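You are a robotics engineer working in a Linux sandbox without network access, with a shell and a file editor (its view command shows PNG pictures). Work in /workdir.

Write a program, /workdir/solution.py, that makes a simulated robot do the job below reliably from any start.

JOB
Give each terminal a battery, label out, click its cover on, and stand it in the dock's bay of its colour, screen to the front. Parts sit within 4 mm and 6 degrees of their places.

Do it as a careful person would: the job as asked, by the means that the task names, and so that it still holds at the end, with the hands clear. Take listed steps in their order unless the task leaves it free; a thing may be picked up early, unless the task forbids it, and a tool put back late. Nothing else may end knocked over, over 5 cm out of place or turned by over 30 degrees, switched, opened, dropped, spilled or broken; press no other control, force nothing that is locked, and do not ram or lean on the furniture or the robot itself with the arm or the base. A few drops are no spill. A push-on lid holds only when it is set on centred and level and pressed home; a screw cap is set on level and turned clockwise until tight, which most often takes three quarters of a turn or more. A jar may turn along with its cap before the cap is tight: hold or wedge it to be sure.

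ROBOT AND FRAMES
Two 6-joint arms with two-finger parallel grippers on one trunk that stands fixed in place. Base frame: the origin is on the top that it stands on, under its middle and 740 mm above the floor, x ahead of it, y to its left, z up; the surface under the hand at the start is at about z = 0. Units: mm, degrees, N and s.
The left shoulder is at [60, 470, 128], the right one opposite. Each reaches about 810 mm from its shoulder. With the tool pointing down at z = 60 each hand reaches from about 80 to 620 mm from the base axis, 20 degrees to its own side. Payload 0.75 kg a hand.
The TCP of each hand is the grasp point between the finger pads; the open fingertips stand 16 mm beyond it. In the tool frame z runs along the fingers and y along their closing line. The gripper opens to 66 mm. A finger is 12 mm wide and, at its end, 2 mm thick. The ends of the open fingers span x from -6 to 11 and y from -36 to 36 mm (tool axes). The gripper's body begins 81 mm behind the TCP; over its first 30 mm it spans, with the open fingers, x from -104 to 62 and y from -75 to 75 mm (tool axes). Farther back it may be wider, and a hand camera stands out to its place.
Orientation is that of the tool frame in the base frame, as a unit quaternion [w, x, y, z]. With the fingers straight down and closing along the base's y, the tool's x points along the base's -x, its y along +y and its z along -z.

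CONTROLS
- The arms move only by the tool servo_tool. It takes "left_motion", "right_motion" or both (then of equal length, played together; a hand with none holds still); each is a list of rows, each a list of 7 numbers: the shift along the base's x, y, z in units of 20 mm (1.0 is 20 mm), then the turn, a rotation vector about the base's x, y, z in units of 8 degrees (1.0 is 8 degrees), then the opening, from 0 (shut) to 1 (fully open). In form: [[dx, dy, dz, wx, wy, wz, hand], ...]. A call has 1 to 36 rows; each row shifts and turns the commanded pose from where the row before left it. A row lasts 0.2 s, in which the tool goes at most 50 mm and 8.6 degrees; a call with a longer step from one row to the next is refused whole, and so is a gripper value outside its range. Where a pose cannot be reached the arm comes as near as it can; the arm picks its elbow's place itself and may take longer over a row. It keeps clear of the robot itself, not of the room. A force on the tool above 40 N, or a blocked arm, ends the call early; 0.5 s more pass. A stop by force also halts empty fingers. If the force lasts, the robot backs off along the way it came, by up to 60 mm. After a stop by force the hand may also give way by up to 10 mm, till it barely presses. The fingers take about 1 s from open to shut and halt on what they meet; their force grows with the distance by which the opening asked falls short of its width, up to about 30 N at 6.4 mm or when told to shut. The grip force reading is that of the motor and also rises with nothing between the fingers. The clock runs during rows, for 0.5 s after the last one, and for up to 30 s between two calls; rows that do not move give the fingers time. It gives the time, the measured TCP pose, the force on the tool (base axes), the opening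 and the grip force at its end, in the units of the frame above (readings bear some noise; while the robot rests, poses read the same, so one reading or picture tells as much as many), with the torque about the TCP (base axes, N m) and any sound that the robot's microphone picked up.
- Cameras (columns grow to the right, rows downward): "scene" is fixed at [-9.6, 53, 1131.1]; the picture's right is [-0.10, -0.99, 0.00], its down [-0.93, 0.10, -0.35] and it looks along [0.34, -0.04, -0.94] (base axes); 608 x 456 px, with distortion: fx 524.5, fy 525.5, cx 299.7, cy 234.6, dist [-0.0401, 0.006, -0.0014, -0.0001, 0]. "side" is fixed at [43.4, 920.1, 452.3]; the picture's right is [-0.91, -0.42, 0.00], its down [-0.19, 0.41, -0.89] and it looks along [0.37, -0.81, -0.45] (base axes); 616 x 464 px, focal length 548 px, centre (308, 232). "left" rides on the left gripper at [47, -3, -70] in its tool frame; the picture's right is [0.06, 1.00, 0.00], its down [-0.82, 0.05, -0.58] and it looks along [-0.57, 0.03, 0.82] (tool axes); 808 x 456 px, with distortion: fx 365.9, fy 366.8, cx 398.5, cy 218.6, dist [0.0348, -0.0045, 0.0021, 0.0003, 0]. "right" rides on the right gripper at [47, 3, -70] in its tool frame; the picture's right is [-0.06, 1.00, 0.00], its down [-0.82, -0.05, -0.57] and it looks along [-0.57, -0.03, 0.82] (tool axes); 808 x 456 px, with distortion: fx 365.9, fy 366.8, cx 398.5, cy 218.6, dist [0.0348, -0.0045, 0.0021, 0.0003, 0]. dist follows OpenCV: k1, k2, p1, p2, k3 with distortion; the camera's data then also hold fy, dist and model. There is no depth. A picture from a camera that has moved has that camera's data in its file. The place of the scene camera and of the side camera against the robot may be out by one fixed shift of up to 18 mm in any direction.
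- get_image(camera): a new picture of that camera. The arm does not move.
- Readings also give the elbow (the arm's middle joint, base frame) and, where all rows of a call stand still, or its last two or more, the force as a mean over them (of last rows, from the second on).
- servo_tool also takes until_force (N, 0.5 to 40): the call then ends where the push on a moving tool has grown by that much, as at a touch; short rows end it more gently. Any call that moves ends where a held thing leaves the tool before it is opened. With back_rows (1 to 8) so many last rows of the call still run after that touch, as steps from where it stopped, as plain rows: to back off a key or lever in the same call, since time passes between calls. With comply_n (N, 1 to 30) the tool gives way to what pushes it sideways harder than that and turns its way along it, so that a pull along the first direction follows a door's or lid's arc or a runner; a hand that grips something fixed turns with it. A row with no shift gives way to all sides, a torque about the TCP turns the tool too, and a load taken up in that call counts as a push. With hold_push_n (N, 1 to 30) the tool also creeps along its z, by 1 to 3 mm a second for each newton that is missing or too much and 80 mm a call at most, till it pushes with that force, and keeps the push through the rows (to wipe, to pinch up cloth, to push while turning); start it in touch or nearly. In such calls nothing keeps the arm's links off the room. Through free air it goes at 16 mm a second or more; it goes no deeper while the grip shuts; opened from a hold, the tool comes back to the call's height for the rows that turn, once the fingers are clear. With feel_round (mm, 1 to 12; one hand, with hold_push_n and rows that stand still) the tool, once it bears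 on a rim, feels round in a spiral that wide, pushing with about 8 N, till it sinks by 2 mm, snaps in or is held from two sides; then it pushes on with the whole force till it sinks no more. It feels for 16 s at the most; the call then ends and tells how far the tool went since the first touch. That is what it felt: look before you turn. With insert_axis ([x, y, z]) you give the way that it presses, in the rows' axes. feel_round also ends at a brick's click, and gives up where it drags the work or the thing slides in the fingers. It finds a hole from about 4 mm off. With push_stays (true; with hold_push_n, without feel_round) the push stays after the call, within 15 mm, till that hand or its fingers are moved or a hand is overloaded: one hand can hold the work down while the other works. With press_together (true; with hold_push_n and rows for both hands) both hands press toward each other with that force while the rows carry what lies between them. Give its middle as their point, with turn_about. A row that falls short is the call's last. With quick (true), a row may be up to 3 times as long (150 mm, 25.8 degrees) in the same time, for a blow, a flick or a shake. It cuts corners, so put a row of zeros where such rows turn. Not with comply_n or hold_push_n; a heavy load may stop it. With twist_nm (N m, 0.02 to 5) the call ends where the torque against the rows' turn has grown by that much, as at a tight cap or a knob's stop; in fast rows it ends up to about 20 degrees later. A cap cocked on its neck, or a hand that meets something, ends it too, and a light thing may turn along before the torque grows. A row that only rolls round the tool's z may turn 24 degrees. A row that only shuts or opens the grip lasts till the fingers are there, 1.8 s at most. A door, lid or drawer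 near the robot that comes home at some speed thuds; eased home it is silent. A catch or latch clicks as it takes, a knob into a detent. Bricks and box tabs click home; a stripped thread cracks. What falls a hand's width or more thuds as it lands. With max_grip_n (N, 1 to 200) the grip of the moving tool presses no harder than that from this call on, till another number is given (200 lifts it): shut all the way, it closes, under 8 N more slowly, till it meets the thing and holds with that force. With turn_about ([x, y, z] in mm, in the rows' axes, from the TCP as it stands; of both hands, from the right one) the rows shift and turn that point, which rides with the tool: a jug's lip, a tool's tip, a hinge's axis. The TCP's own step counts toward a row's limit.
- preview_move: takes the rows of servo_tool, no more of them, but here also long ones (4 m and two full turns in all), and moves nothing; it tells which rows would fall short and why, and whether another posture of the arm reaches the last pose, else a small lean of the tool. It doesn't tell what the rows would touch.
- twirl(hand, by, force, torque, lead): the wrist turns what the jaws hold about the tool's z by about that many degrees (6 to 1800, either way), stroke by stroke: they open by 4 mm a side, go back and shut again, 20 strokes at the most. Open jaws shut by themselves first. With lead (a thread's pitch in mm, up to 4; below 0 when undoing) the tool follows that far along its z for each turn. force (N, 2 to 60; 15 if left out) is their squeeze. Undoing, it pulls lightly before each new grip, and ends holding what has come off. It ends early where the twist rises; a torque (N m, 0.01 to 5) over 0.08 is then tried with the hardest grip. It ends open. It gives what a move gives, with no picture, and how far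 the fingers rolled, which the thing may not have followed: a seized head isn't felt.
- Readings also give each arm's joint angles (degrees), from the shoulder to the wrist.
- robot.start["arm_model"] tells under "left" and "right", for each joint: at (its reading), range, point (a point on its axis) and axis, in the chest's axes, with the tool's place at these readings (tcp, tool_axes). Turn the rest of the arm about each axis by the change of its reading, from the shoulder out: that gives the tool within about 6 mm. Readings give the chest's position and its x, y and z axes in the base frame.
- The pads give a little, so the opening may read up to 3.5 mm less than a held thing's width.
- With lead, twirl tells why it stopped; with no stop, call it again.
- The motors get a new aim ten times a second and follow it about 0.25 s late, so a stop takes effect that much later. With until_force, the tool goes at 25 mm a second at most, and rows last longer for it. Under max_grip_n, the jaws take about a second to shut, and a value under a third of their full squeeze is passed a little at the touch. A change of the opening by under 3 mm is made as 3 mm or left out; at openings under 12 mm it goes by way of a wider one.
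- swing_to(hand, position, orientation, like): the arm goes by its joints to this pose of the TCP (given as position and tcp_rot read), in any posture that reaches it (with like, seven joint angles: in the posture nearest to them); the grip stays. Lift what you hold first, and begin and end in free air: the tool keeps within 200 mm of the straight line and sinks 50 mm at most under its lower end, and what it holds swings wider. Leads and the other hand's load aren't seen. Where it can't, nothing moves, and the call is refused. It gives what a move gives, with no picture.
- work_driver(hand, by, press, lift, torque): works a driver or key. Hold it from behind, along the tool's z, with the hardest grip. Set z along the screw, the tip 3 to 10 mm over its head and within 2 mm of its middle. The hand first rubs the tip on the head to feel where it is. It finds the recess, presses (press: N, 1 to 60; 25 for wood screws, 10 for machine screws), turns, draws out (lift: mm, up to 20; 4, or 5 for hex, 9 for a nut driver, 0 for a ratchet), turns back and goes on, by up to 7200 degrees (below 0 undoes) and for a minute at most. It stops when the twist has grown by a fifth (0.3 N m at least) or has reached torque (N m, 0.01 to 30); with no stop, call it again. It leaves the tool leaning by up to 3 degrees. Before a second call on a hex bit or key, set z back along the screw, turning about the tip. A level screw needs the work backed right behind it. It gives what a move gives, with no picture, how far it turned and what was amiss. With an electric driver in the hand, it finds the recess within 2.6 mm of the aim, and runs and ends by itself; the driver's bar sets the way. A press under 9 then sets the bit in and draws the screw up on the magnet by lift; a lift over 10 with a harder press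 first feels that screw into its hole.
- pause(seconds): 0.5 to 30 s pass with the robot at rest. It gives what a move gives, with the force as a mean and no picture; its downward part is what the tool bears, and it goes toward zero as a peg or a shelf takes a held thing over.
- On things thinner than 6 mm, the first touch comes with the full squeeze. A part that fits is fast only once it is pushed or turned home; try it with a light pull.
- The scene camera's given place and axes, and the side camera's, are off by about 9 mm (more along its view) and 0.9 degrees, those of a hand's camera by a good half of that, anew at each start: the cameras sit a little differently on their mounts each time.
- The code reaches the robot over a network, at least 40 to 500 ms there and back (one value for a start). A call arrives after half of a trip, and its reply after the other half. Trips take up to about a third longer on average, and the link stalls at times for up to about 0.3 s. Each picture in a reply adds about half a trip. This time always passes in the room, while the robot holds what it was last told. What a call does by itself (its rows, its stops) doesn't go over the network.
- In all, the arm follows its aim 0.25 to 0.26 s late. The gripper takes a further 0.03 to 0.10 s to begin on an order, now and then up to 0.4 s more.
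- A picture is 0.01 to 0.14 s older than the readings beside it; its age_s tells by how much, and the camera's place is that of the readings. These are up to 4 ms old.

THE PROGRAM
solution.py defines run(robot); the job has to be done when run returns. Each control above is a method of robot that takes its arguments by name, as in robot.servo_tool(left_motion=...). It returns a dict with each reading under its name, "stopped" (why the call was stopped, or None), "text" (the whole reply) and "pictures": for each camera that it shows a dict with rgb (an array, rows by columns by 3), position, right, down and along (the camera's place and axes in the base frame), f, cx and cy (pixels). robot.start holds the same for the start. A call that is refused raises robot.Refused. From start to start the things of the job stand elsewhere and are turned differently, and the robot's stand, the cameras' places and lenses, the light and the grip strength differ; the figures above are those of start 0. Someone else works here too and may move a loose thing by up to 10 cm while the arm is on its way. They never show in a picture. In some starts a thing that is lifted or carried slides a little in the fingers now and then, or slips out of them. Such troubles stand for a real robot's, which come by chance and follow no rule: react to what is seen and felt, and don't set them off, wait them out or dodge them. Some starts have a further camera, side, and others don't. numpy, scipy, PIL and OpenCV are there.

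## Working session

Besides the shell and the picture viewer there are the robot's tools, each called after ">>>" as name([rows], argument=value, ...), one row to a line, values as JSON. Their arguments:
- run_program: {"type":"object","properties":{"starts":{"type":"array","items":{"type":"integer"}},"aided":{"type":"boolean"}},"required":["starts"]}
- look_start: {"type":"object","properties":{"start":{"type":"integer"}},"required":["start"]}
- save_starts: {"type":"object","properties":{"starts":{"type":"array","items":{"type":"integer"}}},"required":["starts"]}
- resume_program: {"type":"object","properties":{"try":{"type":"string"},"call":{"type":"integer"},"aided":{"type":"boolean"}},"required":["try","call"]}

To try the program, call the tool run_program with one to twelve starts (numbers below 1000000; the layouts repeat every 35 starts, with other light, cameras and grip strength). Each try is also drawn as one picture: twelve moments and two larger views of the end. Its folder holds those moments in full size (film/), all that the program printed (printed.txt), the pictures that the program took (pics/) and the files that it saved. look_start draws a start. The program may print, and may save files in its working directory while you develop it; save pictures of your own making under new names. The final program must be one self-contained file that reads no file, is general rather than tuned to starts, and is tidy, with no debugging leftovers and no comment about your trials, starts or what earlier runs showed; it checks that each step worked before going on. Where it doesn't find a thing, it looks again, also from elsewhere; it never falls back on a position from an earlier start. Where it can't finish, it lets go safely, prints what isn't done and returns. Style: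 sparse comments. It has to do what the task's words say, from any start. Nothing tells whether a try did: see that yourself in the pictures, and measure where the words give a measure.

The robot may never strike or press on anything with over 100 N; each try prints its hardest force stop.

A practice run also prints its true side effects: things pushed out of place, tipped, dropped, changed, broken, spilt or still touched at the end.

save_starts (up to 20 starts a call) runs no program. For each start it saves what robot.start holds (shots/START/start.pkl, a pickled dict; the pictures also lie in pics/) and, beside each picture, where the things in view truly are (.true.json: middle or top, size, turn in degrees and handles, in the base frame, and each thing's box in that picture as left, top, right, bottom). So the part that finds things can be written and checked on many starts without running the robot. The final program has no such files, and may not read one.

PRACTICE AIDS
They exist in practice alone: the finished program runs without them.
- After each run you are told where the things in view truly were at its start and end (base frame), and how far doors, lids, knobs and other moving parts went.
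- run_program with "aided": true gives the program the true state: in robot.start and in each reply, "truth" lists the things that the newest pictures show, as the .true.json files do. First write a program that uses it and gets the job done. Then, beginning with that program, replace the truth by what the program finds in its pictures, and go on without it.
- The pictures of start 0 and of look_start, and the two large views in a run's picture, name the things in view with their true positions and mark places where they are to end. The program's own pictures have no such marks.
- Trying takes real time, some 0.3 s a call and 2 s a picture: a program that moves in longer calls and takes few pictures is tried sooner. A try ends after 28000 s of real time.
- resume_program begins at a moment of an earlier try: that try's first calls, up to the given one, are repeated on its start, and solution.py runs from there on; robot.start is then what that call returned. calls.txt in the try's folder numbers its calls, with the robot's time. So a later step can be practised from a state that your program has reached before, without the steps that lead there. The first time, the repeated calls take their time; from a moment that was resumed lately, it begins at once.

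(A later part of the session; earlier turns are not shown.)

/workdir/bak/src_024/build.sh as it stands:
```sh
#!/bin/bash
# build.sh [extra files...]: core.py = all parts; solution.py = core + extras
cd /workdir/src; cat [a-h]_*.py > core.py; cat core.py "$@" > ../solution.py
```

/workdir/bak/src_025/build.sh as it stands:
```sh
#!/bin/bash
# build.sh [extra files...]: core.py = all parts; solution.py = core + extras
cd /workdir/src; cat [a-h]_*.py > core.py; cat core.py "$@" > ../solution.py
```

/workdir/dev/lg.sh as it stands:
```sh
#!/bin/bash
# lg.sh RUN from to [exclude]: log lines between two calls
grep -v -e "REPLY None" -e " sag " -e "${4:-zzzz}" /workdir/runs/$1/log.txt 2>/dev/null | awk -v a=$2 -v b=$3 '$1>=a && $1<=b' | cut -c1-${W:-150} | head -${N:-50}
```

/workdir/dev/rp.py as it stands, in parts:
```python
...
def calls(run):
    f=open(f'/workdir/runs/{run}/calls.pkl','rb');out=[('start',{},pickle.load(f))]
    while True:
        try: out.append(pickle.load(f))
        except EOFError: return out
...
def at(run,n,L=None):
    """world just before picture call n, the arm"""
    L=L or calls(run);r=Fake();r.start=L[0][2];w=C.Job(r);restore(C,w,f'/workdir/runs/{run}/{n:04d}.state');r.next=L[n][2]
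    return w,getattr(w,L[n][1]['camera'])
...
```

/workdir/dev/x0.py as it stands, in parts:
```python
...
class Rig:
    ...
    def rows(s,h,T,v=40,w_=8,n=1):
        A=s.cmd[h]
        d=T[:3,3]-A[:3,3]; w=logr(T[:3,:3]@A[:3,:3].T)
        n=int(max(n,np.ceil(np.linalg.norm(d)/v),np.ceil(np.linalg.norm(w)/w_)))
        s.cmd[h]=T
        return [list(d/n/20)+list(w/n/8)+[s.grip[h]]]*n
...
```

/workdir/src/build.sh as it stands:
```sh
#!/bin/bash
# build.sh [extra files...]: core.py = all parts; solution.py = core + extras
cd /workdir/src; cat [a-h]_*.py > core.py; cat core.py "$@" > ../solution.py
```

View /workdir/tmp/m.png

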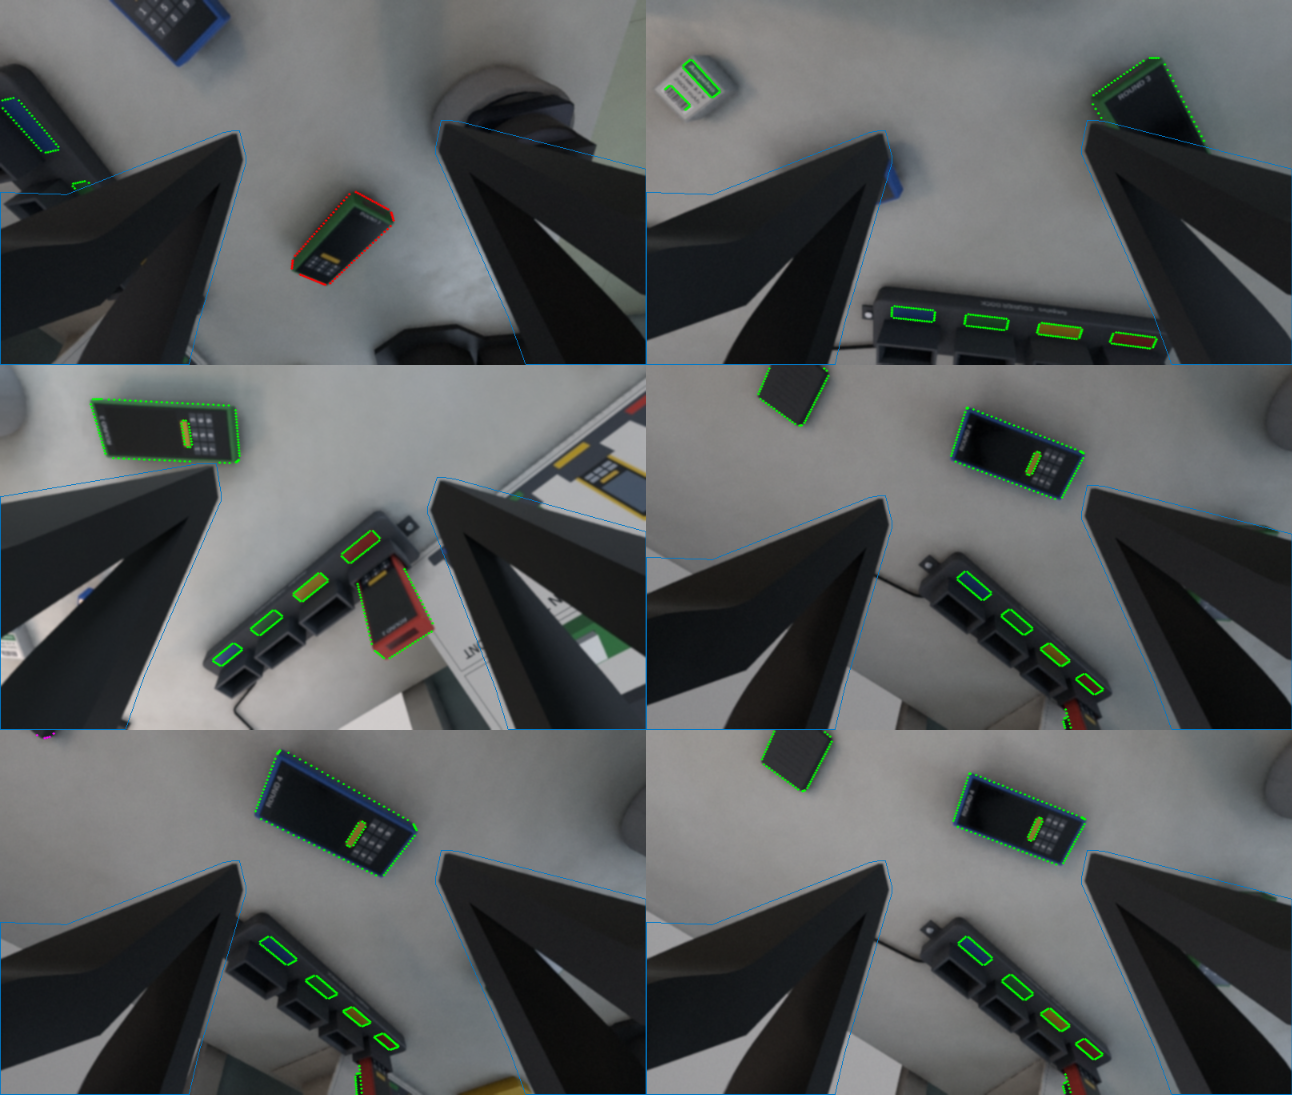

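```bash
cd /workdir; src/build.sh dbg.py; cp -r src bak/src_026; df -h /workdir | tail -1; du -sh runs
```

```text
/dev/vda        252G   18G   64G  22% /
16G	runs
```

>>> run_program(starts=[79,81,82,84,85,87,88,89,91,93,94,96])

```text
start 79: the program ran to its end; ended at 706 s after 507 calls; force stops 0; side effects: none; picture: runs/026_start79/film.png
truly, at the start (base frame, mm): red terminal middle [236.0, 273.0, 11.0], turned 108.0 degrees; battery pack middle [184.0, -98.0, 9.0], turned -150.0 degrees; yellow terminal middle [325.0, 507.0, 11.0], turned 62.0 degrees; battery pack middle [266.0, -383.0, 9.0], turned -37.0 degrees; green terminal middle [323.0, 128.0, 11.0], turned -140.0 degrees; battery pack middle [272.0, -29.0, 9.0], turned -81.0 degrees; blue terminal middle [345.0, 376.0, 11.0], turned 89.0 degrees; battery pack middle [454.0, -344.0, 9.0], turned -96.0 degrees; battery cover middle [356.0, -100.0, 6.0], turned -82.0 degrees; battery cover middle [401.0, -214.0, 6.0], turned -58.0 degrees; battery cover middle [293.0, -197.0, 6.0], turned -98.0 degrees; battery cover middle [354.0, -381.0, 6.0], turned -96.0 degrees; terminal leaflet middle [579.0, 408.0, 133.0], turned -90.0 degrees
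truly, at the end (base frame, mm): red terminal middle [444.0, 174.0, 92.0], turned 90.0 degrees; battery pack middle [452.0, 173.0, 103.0], turned 90.0 degrees; yellow terminal middle [445.0, 84.0, 92.0], turned 90.0 degrees; battery pack middle [455.0, 84.0, 103.0], turned 90.0 degrees; green terminal middle [444.0, -7.0, 92.0], turned 90.0 degrees; battery pack middle [452.0, -7.0, 103.0], turned 90.0 degrees; blue terminal middle [445.0, -96.0, 92.0], turned 90.0 degrees; battery pack middle [455.0, -97.0, 103.0], turned 90.0 degrees; battery cover middle [461.0, -7.0, 104.0], turned -90.0 degrees; battery cover middle [461.0, 174.0, 104.0], turned -90.0 degrees; battery cover middle [461.0, -96.0, 104.0], turned -90.0 degrees; battery cover middle [462.0, 84.0, 104.0], turned -90.0 degrees; terminal leaflet middle [579.0, 408.0, 133.0], turned -90.0 degrees
the red terminal is not where it was
calls 507 wall 1910 cpu 62

start 81: the program ran to its end; ended at 714 s after 470 calls; force stops 0; side effects: none; picture: runs/026_start81/film.png
truly, at the start (base frame, mm): red terminal middle [327.0, 275.0, 11.0], turned -92.0 degrees; battery pack middle [95.0, -199.0, 9.0], turned -178.0 degrees; yellow terminal middle [303.0, 532.0, 11.0], turned 94.0 degrees; battery pack middle [157.0, -107.0, 9.0], turned 27.0 degrees; green terminal middle [333.0, 111.0, 11.0], turned 146.0 degrees; battery pack middle [316.0, -8.0, 9.0], turned 61.0 degrees; blue terminal middle [386.0, 373.0, 11.0], turned 78.0 degrees; battery pack middle [301.0, -308.0, 9.0], turned -75.0 degrees; battery cover middle [381.0, -80.0, 6.0], turned -83.0 degrees; battery cover middle [268.0, -127.0, 6.0], turned -112.0 degrees; battery cover middle [416.0, -198.0, 6.0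], turned -82.0 degrees; battery cover middle [300.0, -413.0, 6.0], turned -47.0 degrees; terminal leaflet middle [631.0, 397.0, 133.0], turned -91.0 degrees
truly, at the end (base frame, mm): red terminal middle [495.0, 174.0, 92.0], turned 90.0 degrees; battery pack middle [505.0, 83.0, 103.0], turned 90.0 degrees; yellow terminal middle [495.0, 83.0, 92.0], turned 90.0 degrees; battery pack middle [502.0, 173.0, 103.0], turned 90.0 degrees; green terminal middle [496.0, -8.0, 92.0], turned 90.0 degrees; battery pack middle [503.0, -8.0, 103.0], turned 90.0 degrees; blue terminal middle [495.0, -98.0, 92.0], turned 90.0 degrees; battery pack middle [505.0, -98.0, 103.0], turned 90.0 degrees; battery cover middle [512.0, -8.0, 104.0], turned -90.0 degrees; battery cover middle [511.0, -98.0, 104.0], turned -90.0 degrees; battery cover middle [511.0, 174.0, 104.0], turned -90.0 degrees; battery cover middle [511.0, 83.0, 104.0], turned -90.0 degrees; terminal leaflet middle [631.0, 397.0, 133.0], turned -91.0 degrees
calls 470 wall 1832 cpu 52

start 82: the program ran to its end; ended at 762 s after 523 calls; force stops 0; side effects: none; picture: runs/026_start82/film.png
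truly, at the start (base frame, mm): red terminal middle [331.0, 185.0, 11.0], turned 88.0 degrees; battery pack middle [341.0, -144.0, 9.0], turned 95.0 degrees; yellow terminal middle [350.0, 417.0, 11.0], turned -48.0 degrees; battery pack middle [315.0, -568.0, 9.0], turned -21.0 degrees; green terminal middle [278.0, -19.0, 11.0], turned 87.0 degrees; battery pack middle [264.0, -343.0, 9.0], turned -116.0 degrees; blue terminal middle [415.0, 282.0, 11.0], turned -100.0 degrees; battery pack middle [172.0, -265.0, 9.0], turned -5.0 degrees; battery cover middle [339.0, -231.0, 6.0], turned -143.0 degrees; battery cover middle [381.0, -317.0, 6.0], turned -84.0 degrees; battery cover middle [462.0, -403.0, 6.0], turned -100.0 degrees; battery cover middle [350.0, -421.0, 6.0], turned -102.0 degrees; terminal leaflet middle [626.0, 298.0, 133.0], turned -88.0 degrees
truly, at the end (base frame, mm): red terminal middle [495.0, 73.0, 92.0], turned 91.0 degrees; battery pack middle [502.0, -107.0, 103.0], turned 90.0 degrees; yellow terminal middle [495.0, -17.0, 92.0], turned 90.0 degrees; battery pack middle [502.0, -18.0, 103.0], turned 90.0 degrees; green terminal middle [495.0, -108.0, 92.0], turned 90.0 degrees; battery pack middle [502.0, 73.0, 103.0], turned 91.0 degrees; blue terminal middle [495.0, -196.0, 92.0], turned 90.0 degrees; battery pack middle [505.0, -197.0, 103.0], turned 90.0 degrees; battery cover middle [511.0, -108.0, 104.0], turned -90.0 degrees; battery cover middle [511.0, 73.0, 104.0], turned -89.0 degrees; battery cover middle [512.0, -196.0, 104.0], turned -90.0 degrees; battery cover middle [511.0, -17.0, 104.0], turned -90.0 degrees; terminal leaflet middle [626.0, 298.0, 133.0], turned -88.0 degrees; steel roller middle [455.0, 725.0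, 24.0], turned -90.0 degrees
calls 523 wall 1932 cpu 55

start 84: the program ran to its end; ended at 643 s after 536 calls; force stops 0; side effects: none; picture: runs/026_start84/film.png
truly, at the start (base frame, mm): red terminal middle [319.0, 291.0, 11.0], turned 81.0 degrees; battery pack middle [314.0, -8.0, 9.0], turned 91.0 degrees; yellow terminal middle [430.0, 505.0, 11.0], turned 8.0 degrees; battery pack middle [342.0, 78.0, 9.0], turned 137.0 degrees; green terminal middle [286.0, 193.0, 11.0], turned 81.0 degrees; battery pack middle [208.0, -308.0, 9.0], turned 5.0 degrees; blue terminal middle [285.0, 405.0, 11.0], turned 112.0 degrees; battery pack middle [279.0, -484.0, 9.0], turned 136.0 degrees; battery cover middle [290.0, -87.0, 6.0], turned -62.0 degrees; battery cover middle [397.0, -99.0, 6.0], turned -93.0 degrees; battery cover middle [478.0, -204.0, 6.0], turned -90.0 degrees; battery cover middle [514.0, -326.0, 6.0], turned -45.0 degrees; terminal leaflet middle [635.0, 411.0, 133.0], turned -89.0 degrees
truly, at the end (base frame, mm): red terminal middle [495.0, 173.0, 92.0], turned 90.0 degrees; battery pack middle [502.0, 173.0, 103.0], turned 90.0 degrees; yellow terminal middle [495.0, 82.0, 92.0], turned 90.0 degrees; battery pack middle [502.0, -7.0, 103.0], turned 90.0 degrees; green terminal middle [495.0, -6.0, 92.0], turned 90.0 degrees; battery pack middle [505.0, -97.0, 103.0], turned 90.0 degrees; blue terminal middle [495.0, -96.0, 92.0], turned 90.0 degrees; battery pack middle [505.0, 83.0, 103.0], turned 90.0 degrees; battery cover middle [511.0, 173.0, 104.0], turned -90.0 degrees; battery cover middle [511.0, -6.0, 104.0], turned -90.0 degrees; battery cover middle [511.0, -96.0, 104.0], turned -90.0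 degrees; battery cover middle [512.0, 82.0, 104.0], turned -90.0 degrees; terminal leaflet middle [635.0, 411.0, 133.0], turned -89.0 degrees
calls 536 wall 1629 cpu 58

start 85: the program ran to its end; ended at 259 s after 231 calls; force stops 0; side effects: none; picture: runs/026_start85/film.png
truly, at the start (base frame, mm): red terminal middle [254.0, 191.0, 11.0], turned 73.0 degrees; battery pack middle [204.0, -60.0, 9.0], turned 149.0 degrees; yellow terminal middle [312.0, 458.0, 11.0], turned 129.0 degrees; battery pack middle [275.0, -263.0, 9.0], turned 30.0 degrees; green terminal middle [374.0, -35.0, 11.0], turned -85.0 degrees; battery pack middle [237.0, -173.0, 9.0], turned -131.0 degrees; blue terminal middle [426.0, 223.0, 11.0], turned 118.0 degrees; battery pack middle [465.0, -544.0, 9.0], turned -67.0 degrees; battery cover middle [401.0, -151.0, 6.0], turned -16.0 degrees; battery cover middle [482.0, -262.0, 6.0], turned -98.0 degrees; battery cover middle [495.0, -350.0, 6.0], turned -102.0 degrees; battery cover middle [348.0, -424.0, 6.0], turned -128.0 degrees; terminal leaflet middle [629.0, 358.0, 133.0], turned -90.0 degrees
truly, at the end (base frame, mm): red terminal middle [254.0, 191.0, 11.0], turned 73.0 degrees; battery pack middle [239.0, 12.0, 18.0], turned 58.0 degrees; yellow terminal middle [312.0, 458.0, 11.0], turned 129.0 degrees; battery pack middle [275.0, -263.0, 9.0], turned 30.0 degrees; green terminal middle [249.0, 5.0, 11.0], turned 58.0 degrees; battery pack middle [237.0, -173.0, 9.0], turned -131.0 degrees; blue terminal middle [426.0, 223.0, 11.0], turned 118.0 degrees; battery pack middle [465.0, -544.0, 9.0], turned -67.0 degrees; battery cover middle [239.0, 12.0, 27.0], turned 59.0 degrees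; battery cover middle [482.0, -262.0, 6.0], turned -98.0 degrees; battery cover middle [495.0, -350.0, 6.0], turned -102.0 degrees; battery cover middle [348.0, -424.0, 6.0], turned -128.0 degrees
the left arm was stopped
the green terminal has moved
the green terminal has moved
the left arm does not settle
the left arm does not settle
the left arm does not settle
RuntimeError: too many: the left arm does not settle
calls 231 wall 655 cpu 25

start 87: the program ran to its end; ended at 692 s after 518 calls; force stops 0; side effects: none; picture: runs/026_start87/film.png
truly, at the start (base frame, mm): red terminal middle [250.0, 185.0, 11.0], turned 102.0 degrees; battery pack middle [283.0, -353.0, 9.0], turned 8.0 degrees; yellow terminal middle [287.0, 444.0, 11.0], turned 132.0 degrees; battery pack middle [590.0, -447.0, 9.0], turned 42.0 degrees; green terminal middle [304.0, 0.0, 11.0], turned 35.0 degrees; battery pack middle [278.0, -167.0, 9.0], turned -128.0 degrees; blue terminal middle [413.0, 227.0, 11.0], turned 93.0 degrees; battery pack middle [248.0, -485.0, 9.0], turned -73.0 degrees; battery cover middle [501.0, -317.0, 6.0], turned -24.0 degrees; battery cover middle [383.0, -257.0, 6.0], turned -56.0 degrees; battery cover middle [500.0, -468.0, 6.0], turned 106.0 degrees; battery cover middle [319.0, -593.0, 6.0], turned 14.0 degrees; terminal leaflet middle [638.0, 266.0, 133.0], turned -89.0 degrees
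truly, at the end (base frame, mm): red terminal middle [494.0, 72.0, 92.0], turned 90.0 degrees; battery pack middle [502.0, 72.0, 103.0], turned 90.0 degrees; yellow terminal middle [495.0, -16.0, 92.0], turned 90.0 degrees; battery pack middle [505.0, -197.0, 103.0], turned 89.0 degrees; green terminal middle [495.0, -108.0, 92.0], turned 90.0 degrees; battery pack middle [502.0, -107.0, 103.0], turned 90.0 degrees; blue terminal middle [495.0, -196.0, 92.0], turned 89.0 degrees; battery pack middle [502.0, -17.0, 103.0], turned 89.0 degrees; battery cover middle [511.0, 72.0, 104.0], turned -90.0 degrees; battery cover middle [511.0, -108.0, 104.0], turned -90.0 degrees; battery cover middle [511.0, -196.0, 104.0], turned 89.0 degrees; battery cover middle [511.0, -16.0, 104.0], turned 90.0 degrees; terminal leaflet middle [638.0, 266.0, 133.0], turned -89.0 degrees; steel roller middle [455.0, 725.0, 24.0], turned -90.0 degrees
the cover is not where it was
the left arm was stopped
calls 518 wall 1872 cpu 58

start 88: the program ran to its end; ended at 822 s after 522 calls; force stops 0; side effects: none; picture: runs/026_start88/film.png
truly, at the start (base frame, mm): red terminal middle [306.0, 249.0, 11.0], turned -69.0 degrees; battery pack middle [190.0, 86.0, 9.0], turned 156.0 degrees; yellow terminal middle [257.0, 464.0, 11.0], turned 89.0 degrees; battery pack middle [267.0, -211.0, 9.0], turned -77.0 degrees; green terminal middle [357.0, 109.0, 11.0], turned 56.0 degrees; battery pack middle [315.0, -138.0, 9.0], turned -68.0 degrees; blue terminal middle [390.0, 370.0, 11.0], turned 90.0 degrees; battery pack middle [243.0, -384.0, 9.0], turned 69.0 degrees; battery cover middle [387.0, -51.0, 6.0], turned 37.0 degrees; battery cover middle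 [414.0, -193.0, 6.0], turned 130.0 degrees; battery cover middle [364.0, -285.0, 6.0], turned -72.0 degrees; battery cover middle [389.0, -388.0, 6.0], turned -87.0 degrees; terminal leaflet middle [628.0, 395.0, 133.0], turned -87.0 degrees
truly, at the end (base frame, mm): red terminal middle [495.0, 173.0, 92.0], turned 90.0 degrees; battery pack middle [502.0, 173.0, 103.0], turned 90.0 degrees; yellow terminal middle [495.0, 83.0, 92.0], turned 90.0 degrees; battery pack middle [505.0, -97.0, 103.0], turned 90.0 degrees; green terminal middle [494.0, -8.0, 92.0], turned 90.0 degrees; battery pack middle [502.0, -7.0, 103.0], turned 90.0 degrees; blue terminal middle [495.0, -97.0, 92.0], turned 90.0 degrees; battery pack middle [505.0, 83.0, 103.0], turned 90.0 degrees; battery cover middle [511.0, -8.0, 104.0], turned 90.0 degrees; battery cover middle [511.0, 173.0, 104.0], turned 90.0 degrees; battery cover middle [511.0, -97.0, 104.0], turned -90.0 degrees; battery cover middle [511.0, 83.0, 104.0], turned -90.0 degrees; terminal leaflet middle [628.0, 395.0, 133.0], turned -87.0 degrees
the cover is not where it was
calls 522 wall 2021 cpu 55

start 89: the program ran to its end; ended at 727 s after 545 calls; force stops 0; side effects: none; picture: runs/026_start89/film.png
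truly, at the start (base frame, mm): red terminal middle [339.0, 232.0, 11.0], turned 93.0 degrees; battery pack middle [379.0, -33.0, 9.0], turned 2.0 degrees; yellow terminal middle [334.0, 474.0, 11.0], turned -67.0 degrees; battery pack middle [296.0, 5.0, 9.0], turned 66.0 degrees; green terminal middle [355.0, 99.0, 11.0], turned 82.0 degrees; battery pack middle [224.0, -250.0, 9.0], turned 135.0 degrees; blue terminal middle [387.0, 375.0, 11.0], turned 89.0 degrees; battery pack middle [233.0, -164.0, 9.0], turned -167.0 degrees; battery cover middle [355.0, -143.0, 6.0], turned -109.0 degrees; battery cover middle [413.0, -266.0, 6.0], turned -78.0 degrees; battery cover middle [497.0, -367.0, 6.0], turned -83.0 degrees; battery cover middle [341.0, -426.0, 6.0], turned 141.0 degrees; terminal leaflet middle [631.0, 337.0, 133.0], turned -89.0 degrees
truly, at the end (base frame, mm): red terminal middle [496.0, 122.0, 92.0], turned 90.0 degrees; battery pack middle [502.0, -57.0, 103.0], turned 91.0 degrees; yellow terminal middle [495.0, 34.0, 92.0], turned 90.0 degrees; battery pack middle [503.0, 123.0, 103.0], turned 90.0 degrees; green terminal middle [495.0, -57.0, 92.0], turned 91.0 degrees; battery pack middle [502.0, 34.0, 103.0], turned 90.0 degrees; blue terminal middle [495.0, -147.0, 92.0], turned 90.0 degrees; battery pack middle [505.0, -147.0, 103.0], turned 90.0 degrees; battery cover middle [512.0, -57.0, 104.0], turned -89.0 degrees; battery cover middle [512.0, 122.0, 104.0], turned -90.0 degrees; battery cover middle [512.0, -147.0, 104.0], turned -90.0 degrees; battery cover middle [512.0, 34.0, 104.0], turned 90.0 degrees; terminal leaflet middle [631.0, 337.0, 133.0], turned -89.0 degrees
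calls 545 wall 1881 cpu 58

start 91: the program ran to its end; ended at 896 s after 540 calls; force stops 0; side effects: none; picture: runs/026_start91/film.png
truly, at the start (base frame, mm): red terminal middle [330.0, 288.0, 11.0], turned 91.0 degrees; battery pack middle [260.0, 65.0, 9.0], turned 101.0 degrees; yellow terminal middle [398.0, 537.0, 11.0], turned -177.0 degrees; battery pack middle [347.0, 70.0, 9.0], turned 55.0 degrees; green terminal middle [325.0, 191.0, 11.0], turned -64.0 degrees; battery pack middle [254.0, -69.0, 9.0], turned -60.0 degrees; blue terminal middle [423.0, 404.0, 11.0], turned 88.0 degrees; battery pack middle [248.0, -454.0, 9.0], turned 153.0 degrees; battery cover middle [358.0, -87.0, 6.0], turned -165.0 degrees; battery cover middle [296.0, -176.0, 6.0], turned -94.0 degrees; battery cover middle [360.0, -271.0, 6.0], turned -66.0 degrees; battery cover middle [515.0, -292.0, 6.0], turned -59.0 degrees; terminal leaflet middle [629.0, 408.0, 133.0], turned -90.0 degrees
truly, at the end (base frame, mm): red terminal middle [494.0, 172.0, 92.0], turned 90.0 degrees; battery pack middle [502.0, 172.0, 103.0], turned 90.0 degrees; yellow terminal middle [494.0, 83.0, 92.0], turned 90.0 degrees; battery pack middle [503.0, -7.0, 103.0], turned 90.0 degrees; green terminal middle [495.0, -6.0, 92.0], turned 90.0 degrees; battery pack middle [505.0, -97.0, 103.0], turned 90.0 degrees; blue terminal middle [495.0, -96.0, 92.0], turned 90.0 degrees; battery pack middle [504.0, 82.0, 103.0], turned 90.0 degrees; battery cover middle [512.0, -6.0, 104.0], turned -90.0 degrees; battery cover middle [511.0, 172.0, 104.0], turned -90.0 degrees; battery cover middle [511.0, 83.0, 104.0], turned -90.0 degrees; battery cover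 middle [511.0, -96.0, 104.0], turned -90.0 degrees; terminal leaflet middle [629.0, 408.0, 133.0], turned -90.0 degrees
the blue terminal is not where it was
calls 540 wall 2206 cpu 62

start 93: the program ran to its end; ended at 654 s after 491 calls; force stops 0; side effects: none; picture: runs/026_start93/film.png
truly, at the start (base frame, mm): red terminal middle [312.0, 161.0, 11.0], turned 176.0 degrees; battery pack middle [290.0, -46.0, 9.0], turned 101.0 degrees; yellow terminal middle [389.0, 425.0, 11.0], turned 128.0 degrees; battery pack middle [284.0, -418.0, 9.0], turned 105.0 degrees; green terminal middle [390.0, -5.0, 11.0], turned 2.0 degrees; battery pack middle [269.0, -290.0, 9.0], turned -27.0 degrees; blue terminal middle [296.0, 293.0, 11.0], turned 99.0 degrees; battery pack middle [198.0, -201.0, 9.0], turned -79.0 degrees; battery cover middle [334.0, -143.0, 6.0], turned -75.0 degrees; battery cover middle [410.0, -257.0, 6.0], turned -104.0 degrees; battery cover middle [522.0, -383.0, 6.0], turned -69.0 degrees; battery cover middle [462.0, -520.0, 6.0], turned -145.0 degrees; terminal leaflet middle [633.0, 275.0, 133.0], turned -89.0 degrees
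truly, at the end (base frame, mm): red terminal middle [494.0, 72.0, 92.0], turned 90.0 degrees; battery pack middle [503.0, -107.0, 103.0], turned 90.0 degrees; yellow terminal middle [494.0, -16.0, 92.0], turned 90.0 degrees; battery pack middle [502.0, -16.0, 103.0], turned 90.0 degrees; green terminal middle [495.0, -106.0, 92.0], turned 90.0 degrees; battery pack middle [505.0, -198.0, 103.0], turned 90.0 degrees; blue terminal middle [495.0, -197.0, 92.0], turned 90.0 degrees; battery pack middle [502.0, 72.0, 103.0], turned 91.0 degrees; battery cover middle [512.0, -106.0, 104.0], turned -90.0 degrees; battery cover middle [511.0, 72.0, 104.0], turned -90.0 degrees; battery cover middle [512.0, -197.0, 104.0], turned -90.0 degrees; battery cover middle [511.0, -16.0, 104.0], turned -90.0 degrees; terminal leaflet middle [633.0, 275.0, 133.0], turned -89.0 degrees; steel roller middle [455.0, 725.0, 24.0], turned -90.0 degrees
the battery is not where it was
calls 491 wall 1700 cpu 55

start 94: the program ran to its end; ended at 652 s after 499 calls; force stops 0; side effects: none; picture: runs/026_start94/film.png
truly, at the start (base frame, mm): red terminal middle [336.0, 284.0, 11.0], turned 90.0 degrees; battery pack middle [213.0, -343.0, 9.0], turned 31.0 degrees; yellow terminal middle [368.0, 538.0, 11.0], turned 63.0 degrees; battery pack middle [182.0, 23.0, 9.0], turned -144.0 degrees; green terminal middle [294.0, 164.0, 11.0], turned -77.0 degrees; battery pack middle [531.0, -324.0, 9.0], turned -177.0 degrees; blue terminal middle [369.0, 398.0, 11.0], turned 63.0 degrees; battery pack middle [367.0, -464.0, 9.0], turned 106.0 degrees; battery cover middle [371.0, -61.0, 6.0], turned 104.0 degrees; battery cover middle [269.0, -152.0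, 6.0], turned -90.0 degrees; battery cover middle [310.0, -234.0, 6.0], turned 142.0 degrees; battery cover middle [452.0, -273.0, 6.0], turned -128.0 degrees; terminal leaflet middle [620.0, 389.0, 133.0], turned -86.0 degrees
truly, at the end (base frame, mm): red terminal middle [495.0, 172.0, 92.0], turned 90.0 degrees; battery pack middle [505.0, -98.0, 103.0], turned 90.0 degrees; yellow terminal middle [495.0, 82.0, 92.0], turned 90.0 degrees; battery pack middle [502.0, -7.0, 103.0], turned 91.0 degrees; green terminal middle [495.0, -7.0, 92.0], turned 91.0 degrees; battery pack middle [502.0, 172.0, 103.0], turned 90.0 degrees; blue terminal middle [495.0, -97.0, 92.0], turned 90.0 degrees; battery pack middle [505.0, 82.0, 103.0], turned 90.0 degrees; battery cover middle [512.0, -7.0, 104.0], turned 91.0 degrees; battery cover middle [511.0, 172.0, 104.0], turned -90.0 degrees; battery cover middle [512.0, 82.0, 104.0], turned 90.0 degrees; battery cover middle [511.0, -97.0, 104.0], turned -90.0 degrees; terminal leaflet middle [620.0, 389.0, 133.0], turned -86.0 degrees
calls 499 wall 1579 cpu 54

start 96: the program ran to its end; ended at 701 s after 495 calls; force stops 0; side effects: none; picture: runs/026_start96/film.png
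truly, at the start (base frame, mm): red terminal middle [350.0, 237.0, 11.0], turned 98.0 degrees; battery pack middle [356.0, -55.0, 9.0], turned -2.0 degrees; yellow terminal middle [317.0, 490.0, 11.0], turned 54.0 degrees; battery pack middle [233.0, -126.0, 9.0], turned -63.0 degrees; green terminal middle [310.0, 111.0, 11.0], turned 126.0 degrees; battery pack middle [118.0, -206.0, 9.0], turned 108.0 degrees; blue terminal middle [331.0, 375.0, 11.0], turned 84.0 degrees; battery pack middle [210.0, -371.0, 9.0], turned -126.0 degrees; battery cover middle [334.0, -151.0, 6.0], turned -156.0 degrees; battery cover middle [397.0, -248.0, 6.0], turned 16.0 degrees; battery cover middle [470.0, -367.0, 6.0], turned -59.0 degrees; battery cover middle [407.0, -498.0, 6.0], turned 20.0 degrees; terminal leaflet middle [625.0, 362.0, 133.0], turned -89.0 degrees
truly, at the end (base frame, mm): red terminal middle [495.0, 123.0, 92.0], turned 89.0 degrees; battery pack middle [502.0, -58.0, 103.0], turned 90.0 degrees; yellow terminal middle [495.0, 33.0, 92.0], turned 90.0 degrees; battery pack middle [502.0, 123.0, 103.0], turned 89.0 degrees; green terminal middle [494.0, -58.0, 92.0], turned 90.0 degrees; battery pack middle [504.0, -147.0, 103.0], turned 89.0 degrees; blue terminal middle [494.0, -147.0, 92.0], turned 90.0 degrees; battery cover middle [511.0, -58.0, 104.0], turned -90.0 degrees; battery cover middle [511.0, 123.0, 104.0], turned 89.0 degrees; battery cover middle [511.0, -147.0, 104.0], turned -90.0 degrees; battery cover middle [511.0, 33.0, 104.0], turned 90.0 degrees; terminal leaflet middle [625.0, 362.0, 133.0], turned -89.0 degrees
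calls 495 wall 1736 cpu 56
```

```bash
cd /workdir; N=130 W=170 dev/lg.sh 026_start85 100 231; echo; grep -e seated -e docked runs/026_start96/log.txt
```

```text
100 look r ...+....++... 0.1s
100   align [ 0.6  0.3 -0.8] 0.2
102 look r ...+....++... 0.1s
102   lowered [-0.4  0.7  7.7 -0.1 -0.3  0.1] [0.2, 2.6, 2.4]
105 look r +..+....++... 0.1s
105 seated battery [ 0.5 -0.4  0.5  1.   0.1  0.1]
106 pick cover right [ 402.8 -145.5   -0.1    0.1   -0.   165. ] [   0.     6.3   20.1  121.  -121.    12.7]
108 look r +....+..+... 0.1s
110 look r +.......+... 0.1s
110   align [ 1.7 -0.1 -0.3] 0.5
112 look r +.......+... 0.1s
112   align [1.2 1.1 0.7] 0.4
113 clasp cover 45.3
115 look r +.......+... 0.1s
115 held [ 1.8  0.  -0.3  0.1 -0.4 -0.2]
118 look r ...+....+... 0.1s
120 look r ...+....+... 0.1s
120   align [-0.7  0.2  0.8] 0.4
122 look r ...+....+... 0.1s
122   lowered [-0.2 -0.   1.6  0.2 -0.1  0.1] [2.1, 1.5, 6.2]
123 press 14 [-0.1, 5.0, 19.2] [245.8  11.2  40.9]
127 look r ...+....+... 0.1s
127 seated cover [ 0.1 -0.1  0.8 -0.  -0.4  0.6]
128 pick green terminal left [249.4   9.2   0.1   0.2   0.   59.1] [ -0.  -11.   20.  127.3 127.3   0. ]
131 look l ++.+....+.. 0.1s
131 SETBACK the green terminal has moved
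134 pick green terminal left [249.    9.1   0.2   0.2   0.1  59.2] [ -0.  -11.   20.  127.3 127.3   0. ]
136 look l +..+....++. 0.1s
138 look l +..+....+.. 0.1s
138   align [  3.1  -5.6 -12.7] 1.0
140 look l +..+....+.. 0.1s
140   align [  2.8  -8.1 -11.4] 0.5
142 look l +..+....... 0.1s
142   align [  4.2  -8.4 -10.2] 0.2
144 look l +..+....... 0.1s
144   align [ 4.2 -8.2 -9.5] 0.2
146 look l +..+....... 0.1s
146   align [ 4.2 -7.5 -9.6] 0.1
148 look l +..+....+.. 0.1s
148   align [ 3.3 -6.  -9.4] 0.5
150 look l +..+....+.. 0.1s
150   align [ 3.  -5.7 -9.4] 0.6
152 look l +..+....... 0.1s
152   align [ 4.3 -8.2 -9.3] 0.3
154 look l +..+....... 0.1s
154   align [ 3.4 -7.  -9.1] 0.2
156 look l +..+....+.. 0.1s
156   align [ 3.2 -5.8 -9.1] 0.5
156 SETBACK the left arm does not settle
159 pick green terminal left [249.1   9.1   0.2   0.3   0.3  59.2] [ -0.  -11.   20.  127.3 127.3   0. ]
161 look l +..+....+.. 0.1s
163 look l +..+....+.. 0.1s
163   align [  2.5  -5.2 -13.1] 0.8
165 look l +..+....+.. 0.1s
165   align [  2.5  -5.3 -12.8] 0.8
167 look l +..+....+.. 0.1s
167   align [  1.9  -5.7 -12.2] 0.7
169 look l +..+....+.. 0.1s
169   align [  2.   -5.9 -12. ] 0.7
171 look l +..+....+.. 0.1s
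171   align [  3.1  -7.4 -11. ] 0.1
173 look l +..+....+.. 0.1s
173   align [  2.9  -7.1 -10.9] 0.2
175 look l +..+....+.. 0.1s
175   align [  2.9  -7.1 -10.7] 0.2
177 look l +..+....... 0.1s
177   align [  2.9  -7.  -10.5] 0.2
179 look l +..+....... 0.1s
179   align [  2.9  -7.1 -10.4] 0.2
181 look l +..+....... 0.1s
181   align [  2.9  -7.1 -10.2] 0.2
181 SETBACK the left arm does not settle
184 pick green terminal left [249.2   9.1   0.3   0.3   0.5  59.3] [ -0.  -11.   20.  127.3 127.3   0. ]
186 look l +..+....+.. 0.1s
188 look l +..+....+.. 0.1s
188   align [  2.7  -5.1 -13.4] 1.1
190 look l +..+....... 0.1s
190   align [  4.1  -8.5 -11.4] 0.3
192 look l +..+....... 0.1s
192   align [ 2.9 -6.9 -9.3] 0.5
194 look l +..+....+.. 0.1s
194   align [ 2.8 -6.7 -9.3] 0.5
196 look l +..+....... 0.1s
196   align [ 4.1 -8.9 -9.1] 0.3
198 look l +..+....... 0.1s
198   align [ 4.1 -8.9 -9.1] 0.3
200 look l +..+....... 0.1s
200   align [ 4.  -8.8 -9. ] 0.3
202 look l +..+....+.. 0.1s
202   align [ 2.7 -7.  -9. ] 0.4
204 look l +..+....... 0.1s
204   align [ 4.2 -9.6 -8.9] 0.5
206 look l +..+....... 0.1s
206   align [ 3.4 -8.5 -8.9] 0.2
206 SETBACK the left arm does not settle
209 pick green terminal left [249.2   9.1   0.3   0.3   0.6  59.3] [ -0.  -11.   20.  127.3 127.3   0. ]
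211 look l +..+....++. 0.1s
213 look l +..+....+.. 0.1s
213   align [ 3.1 -7.1 -9.1] 0.6
215 look l +..+....... 0.1s
215   align [ 3.7 -8.7 -9. ] 0.3
217 look l +..+....... 0.1s
217   align [  3.7  -8.6 -10.1] 0.2
219 look l +..+....... 0.1s
219   align [ 3.3 -7.9 -9.3] 0.3
221 look l +..+....... 0.1s
221   align [ 3.4 -6.4 -9.4] 0.2
223 look l +..+....+.. 0.1s
223   align [ 2.4 -4.2 -9.4] 0.8
225 look l +..+....... 0.1s
225   align [ 3.  -6.3 -9.2] 0.1
227 look l +..+....... 0.1s
227   align [ 2.9 -6.3 -9.1] 0.1
229 look l +..+....... 0.1s
229   align [ 2.8 -6.4 -9.1] 0.1
231 look l +..+....... 0.1s
231   align [ 2.6 -6.4 -9. ] 0.1
231 SETBACK the left arm does not settle
231 Traceback (most recent call last):

68 seated battery [-0.5 -0.3  0.4  1.3 -0.4  0.1]
100 seated cover [-0.2 -0.3  0.6  0.6  0.1  0.1]
148 docked [-0.7 -0.8 -0.1  0.5  0.4 -0. ]
188 seated battery [-0.3  0.3  0.6  1.6 -0.1 -0.3]
229 seated cover [-0.  -0.5  0.5  0.6  0.1 -0.1]
272 docked [ 0.2 -0.7  0.   0.5 -0.4 -0.1]
311 seated battery [-0.4 -0.3  0.5  1.5 -0.5  0.1]
335 seated cover [-0.1 -0.6  0.4  0.5 -0.1  0.1]
373 docked [-0.2 -0.8  0.2  0.5  0.2  0.1]
423 seated battery [-0.4  0.4 -0.8  1.2  0.4  0.2]
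453 seated cover [ 0.2 -0.8  0.4  0.5  0.1  0.4]
494 docked [-0.  -0.6  0.2  0.6 -0.3 -0. ]
```

View /workdir/runs/026_start85/film.png

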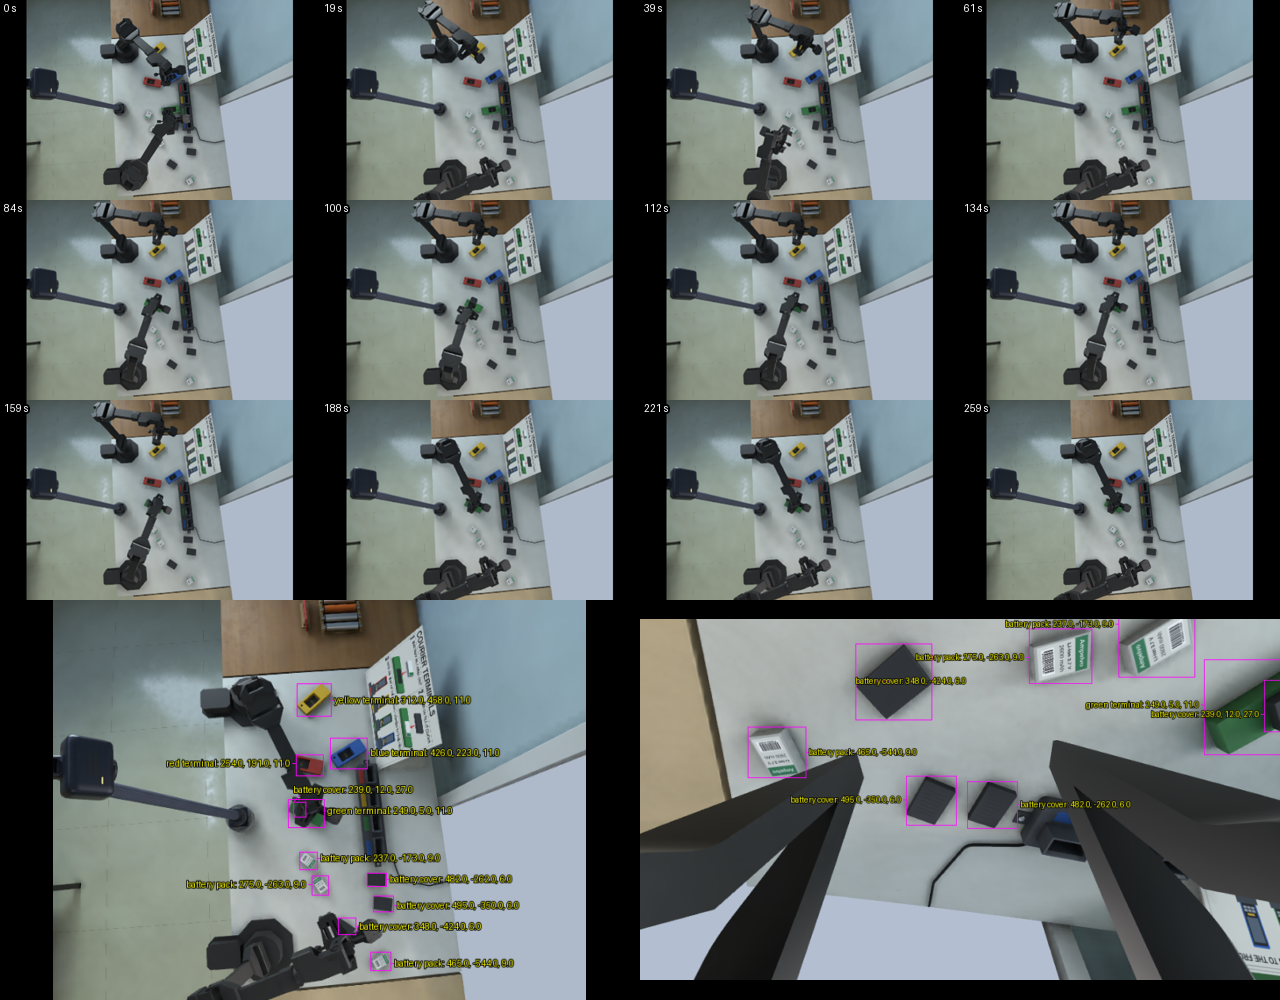

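```bash
cd /workdir; grep -e "sag left" -e SETBACK -e REPLY -e " put " -e " pick " runs/026_start85/log.txt | awk '$1<150' | cut -c1-170; ./py - <<'E'
from rp import *
L=calls('026_start85')
for n in (128,129,130,132,133,135,137,139):
    name,k,r=L[n]
    if name=='servo_tool': print(n,len(list(k.values())[0]),r['left_position'],r['left_joint angles'],r['left_contact_force'],r['left_torque'])
w,arm=at('026_start85',140,L);print(arm.offset,arm.reading,arm.aim,arm.sag,arm.bias)
E
```

```text
1     sag left [0. 0. 0. 0. 0. 0.] [-0.8  0.1  0.9  0.9 -1.1 -0.7]
3     sag left [-0.8  0.   0.8  0.8 -1.  -0.6] [ 0.2 -0.2 -1.   0.1  0.6  0.1]
5     sag left [-0.6 -0.1 -0.   0.9 -0.5 -0.6] [-0.4  0.6  0.4  0.2 -0.1  0. ]
9     sag left [-1.   0.5  0.3  1.  -0.6 -0.6] [ 0.3 -0.8  0.5 -0.2  0.1  0.3]
13     sag left [-0.7 -0.3  0.6  0.9 -0.5 -0.3] [-0.  -1.   1.   0.3 -1.2  0. ]
17     sag left [-0.7 -1.2  1.6  1.2 -1.7 -0.3] [ 0.1  0.3  0.2 -0.2 -0.7 -0.4]
21     sag left [-0.6 -1.   1.7  1.1 -2.2 -0.7] [ 0.   0.3 -0.9 -0.2  1.4  0.3]
24 pick green terminal left [374.  -29.6  -0.   -0.1  -0.  -84.1] [ -0.  -11.   20.  127.3 127.3   0. ]
26 SETBACK the left arm was stopped
28 pick green terminal left [374.  -29.6  -0.   -0.1  -0.  -84.1] [ -0.  -11.   20.  127.3 127.3   0. ]
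29     sag left [-0.6 -0.7  0.9  0.9 -0.9 -0.4] [-1.6  0.7  0.  -0.2 -5.2  9.3]
30 SETBACK the green terminal has moved
32 pick green terminal right [374.5 -30.1  -0.1  -0.1  -0.1 -84.1] [ -0.  -11.   20.  127.3 127.3   0. ]
33     sag left [-2.2 -0.   0.9  0.7 -6.   8.8] [-5.9 -0.6  4.6  2.4  0.8 -5.8]
44 put green terminal [250.  10.   0.   0.   0.  60.]
45     sag left [-3.  -0.6  5.3  3.1 -5.2  3.1] [-5.4  0.  -0.2 -0.4  0.3 -0.4]
53 pick battery right [205.5 -57.    0.2   0.    0.  150.1] [ -0.   -3.   26.  127.3 127.3   0. ]
106 pick cover right [ 402.8 -145.5   -0.1    0.1   -0.   165. ] [   0.     6.3   20.1  121.  -121.    12.7]
128 pick green terminal left [249.4   9.2   0.1   0.2   0.   59.1] [ -0.  -11.   20.  127.3 127.3   0. ]
130     sag left [-3.  -0.6  5.2  2.7 -5.   2.7] [  0.5   6.8 -12.3  -1.5   6.4   5.2]
131 SETBACK the green terminal has moved
134     sag left [-2.5  4.  -6.   1.3  1.3  7.9] [-0.2  1.5  0.4 -0.2 -0.4  0. ]
134 pick green terminal left [249.    9.1   0.2   0.2   0.1  59.2] [ -0.  -11.   20.  127.3 127.3   0. ]
135     sag left [-2.7  4.  -5.7  1.2  1.   7.9] [ 0.   2.6 -2.7  0.3  1.3 -0.1]
137     sag left [-2.7  4.  -6.   1.4  2.3  7.9] [ 0.   2.7 -2.2  0.   0.4  0. ]
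139     sag left [-2.7  4.  -6.   1.4  2.6  7.9] [ 0.   2.6 -2.2 -0.2  0.   0. ]
141     sag left [-2.7  4.  -6.   1.2  2.6  7.9] [ 0.   2.4 -2.2 -0.1 -0.2  0. ]
143     sag left [-2.7  4.  -6.   1.2  2.5  7.9] [ 0.   2.2 -2.1  0.  -0.4 -0. ]
145     sag left [-2.7  4.  -6.   1.2  2.2  7.9] [ 0.   2.3 -2.2  0.  -0.1 -0. ]
147     sag left [-2.7  4.  -6.   1.2  2.1  7.9] [ 0.1  2.3 -2.1  0.   0.2  0. ]
149     sag left [-2.6  4.  -6.   1.2  2.2  7.9] [ 0.   2.3 -2.1 -0.   0.4  0. ]
128 2 [309.1, 396.9, 251.6] [14.7, -19.8, 0.0, 105.9, 2.1, 92.3, -1.4] [0.2, -0.3, 0.3] [0.02, 0.0, -0.05]
129 16 [309.1, 396.9, 251.6] [14.7, -19.8, 0.0, 105.9, 2.1, 92.3, -1.4] [1.0, -0.3, 0.2] [-0.02, 0.0, -0.02]
130 16 [244.4, 28.4, 73.9] [66.8, 26.8, 0.0, 81.8, 1.3, 69.8, 39.7] [-3.7, 10.1, -0.1] [0.08, 0.15, -0.09]
132 2 [244.6, 27.9, 73.9] [66.8, 26.8, 0.0, 81.8, 1.3, 69.7, 39.7] [-3.7, 8.1, -0.4] [0.08, 0.15, -0.02]
133 2 [244.7, 27.9, 74.0] [66.8, 26.8, 0.0, 81.7, 1.3, 69.7, 39.7] [-3.1, 8.3, 0.8] [0.05, 0.09, -0.02]
135 4 [251.1, 4.0, 86.5] [66.5, 30.9, 0.0, 72.4, 3.2, 75.0, 34.7] [-6.1, 10.1, 0.3] [0.16, -0.05, 0.05]
137 4 [251.8, 4.4, 70.7] [66.5, 32.0, 0.0, 73.7, 3.0, 72.9, 34.6] [-0.5, 2.7, 2.1] [-0.02, 0.08, 0.06]
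139 2 [252.0, 7.0, 69.1] [66.5, 32.1, 0.0, 73.7, 2.6, 73.5, 34.7] [-1.9, 4.4, 2.1] [0.1, -0.02, -0.09]
[-0.2  0.6 -0.3  2.8  0.4 -1.1] [-66.5  31.9  74.1  -2.6  73.2 -34.7] [-68.9  39.2  65.5  -1.5  75.8 -26.9] [-2.7  4.  -6.   1.2  2.6  7.9] [-0.5  1.  -0.4]
```

```bash
cd /workdir; N=30 dev/lg.sh 026_start85 22 34; sed -n 22,36p runs/026_start85/calls.txt | cut -c1-200; ./py - <<'E'
from rp import *
L=calls('026_start85')
for n in range(21,34):
    name,k,r=L[n]
    if name=='servo_tool':
        h=list(k)[0][:-7];rows=np.array(list(k.values())[0]);print(n,h,len(rows),rows[:,:3].sum(0)*20,r['left_position'],r['left_joint angles'],r['stopped'],[x for x in r if not x.startswith(('left','right','chest'))])
print(L[26][2]['text'][:900])
E
```

```text
22 look l +++.+......._ 0.3s
24 look r +....++++++++ 0.4s
24 pick green terminal left [374.  -29.6  -0.   -0.1  -0.  -84.1] [ -0.  -11.   20.  127.3 127.3   0. ]
26 SETBACK the left arm was stopped
28 pick green terminal left [374.  -29.6  -0.   -0.1  -0.  -84.1] [ -0.  -11.   20.  127.3 127.3   0. ]
30 look l .+.+..+.++... 0.1s
30 SETBACK the green terminal has moved
32 pick green terminal right [374.5 -30.1  -0.1  -0.1  -0.1 -84.1] [ -0.  -11.   20.  127.3 127.3   0. ]
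22 39.3 s get_image
23 44.0 s servo_tool
24 44.1 s get_image
25 46.2 s servo_tool
26 50.8 s servo_tool
27 51.8 s servo_tool
28 52.8 s servo_tool
29 54.0 s servo_tool
30 54.1 s get_image
31 55.4 s servo_tool
32 56.4 s servo_tool
33 61.5 s servo_tool
34 67.0 s servo_tool
35 67.2 s get_image
36 68.4 s servo_tool
21 left 18 [109.6  93.5  -3.2] [301.8, 323.5, 277.6] [29.7, -2.3, 0.0, 85.2, 2.4, 115.3, -0.8] None ['stopped', 'text', 'time_s', 'pictures']
23 right 18 [101.  -97.9  -7.5] [302.3, 323.3, 277.9] [29.6, -2.2, 0.0, 85.1, 2.4, 115.3, -0.7] None ['stopped', 'text', 'time_s', 'pictures']
25 right 4 [ -4.7 -54.1 -26.3] [302.4, 323.2, 278.1] [29.6, -2.2, 0.0, 85.0, 2.5, 115.4, -0.7] None ['stopped', 'text', 'time_s', 'pictures']
26 left 21 [  53.6 -363.3 -199.1] [366.8, -12.4, 94.7] [56.7, 60.3, 0.0, 16.3, 2.5, 106.3, -107.1] None ['stopped', 'text', 'time_s', 'pictures']
27 left 2 [0. 0. 0.] [367.0, -12.8, 94.8] [56.7, 60.5, 0.0, 16.0, 2.5, 106.3, -107.1] None ['stopped', 'text', 'time_s', 'pictures']
28 right 2 [0. 0. 0.] [367.0, -12.9, 94.8] [56.7, 60.5, 0.0, 16.0, 2.5, 106.3, -107.1] None ['stopped', 'text', 'time_s', 'pictures']
29 left 2 [-1.   1.7 -4. ] [365.7, -10.9, 83.7] [56.7, 60.5, 0.0, 18.3, 2.5, 105.5, -107.2] None ['stopped', 'text', 'time_s', 'pictures']
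31 left 2 [0. 0. 0.] [365.8, -11.0, 84.0] [56.7, 60.5, 0.0, 18.2, 2.5, 105.5, -107.2] None ['stopped', 'text', 'time_s', 'pictures']
32 right 2 [0. 0. 0.] [365.8, -11.1, 84.2] [56.7, 60.4, 0.0, 18.2, 2.5, 105.5, -107.3] None ['stopped', 'text', 'time_s', 'pictures']
33 left 21 [-40.3 399.5 176.1] [327.6, 385.2, 272.4] [13.9, -18.1, 0.0, 100.7, 5.2, 91.8, -6.9] None ['stopped', 'text', 'time_s', 'pictures']
time_s: 50.8
left_position: [366.8, -12.4, 94.7]
left_tcp_rot: [-0.014, 0.99, 0.136, -0.03]
left_contact_force: [-5.0, 8.6, 0.9]
left_torque: [-0.02, 0.06, 0.06]
left_finger_gap: 66.0
left_grip_force: 0.0
left_joint angles: [56.7, 60.3, 0.0, 16.3, 2.5, 106.3, -107.1]
left_elbow: [218.9, 228.0, 225.0]
left hand out of reach, approached as far as the arm can: row 19 (row 19: the arm is stretched; short by 12.0 mm and 4.0 degrees)
right_position: [296.3, -390.7, 254.3]
right_tcp_rot: [-0.007, -0.155, 0.988, -0.005]
right_contact_force: [5.4, 2.8, 2.4]
right_torque: [-0.07, 0.04, -0.13]
right_finger_gap: 66.0
right_grip_force: 0.0
right_joint angles: [18.9, -20.0, 0.0, 105.5, -0.3, 95.4, 0.9]
right_elbow: [16.1, -485.0, 429.9]
left joints allow a turn about the tool's z of: [60.0, -280.0]
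chest position: [0.1, 0.0, 127.9]
chest axes: [[1.0, 0.0, 0.0], [0.0, 1.0, 0.0], [0.0, 0.0, 1.0]]
```

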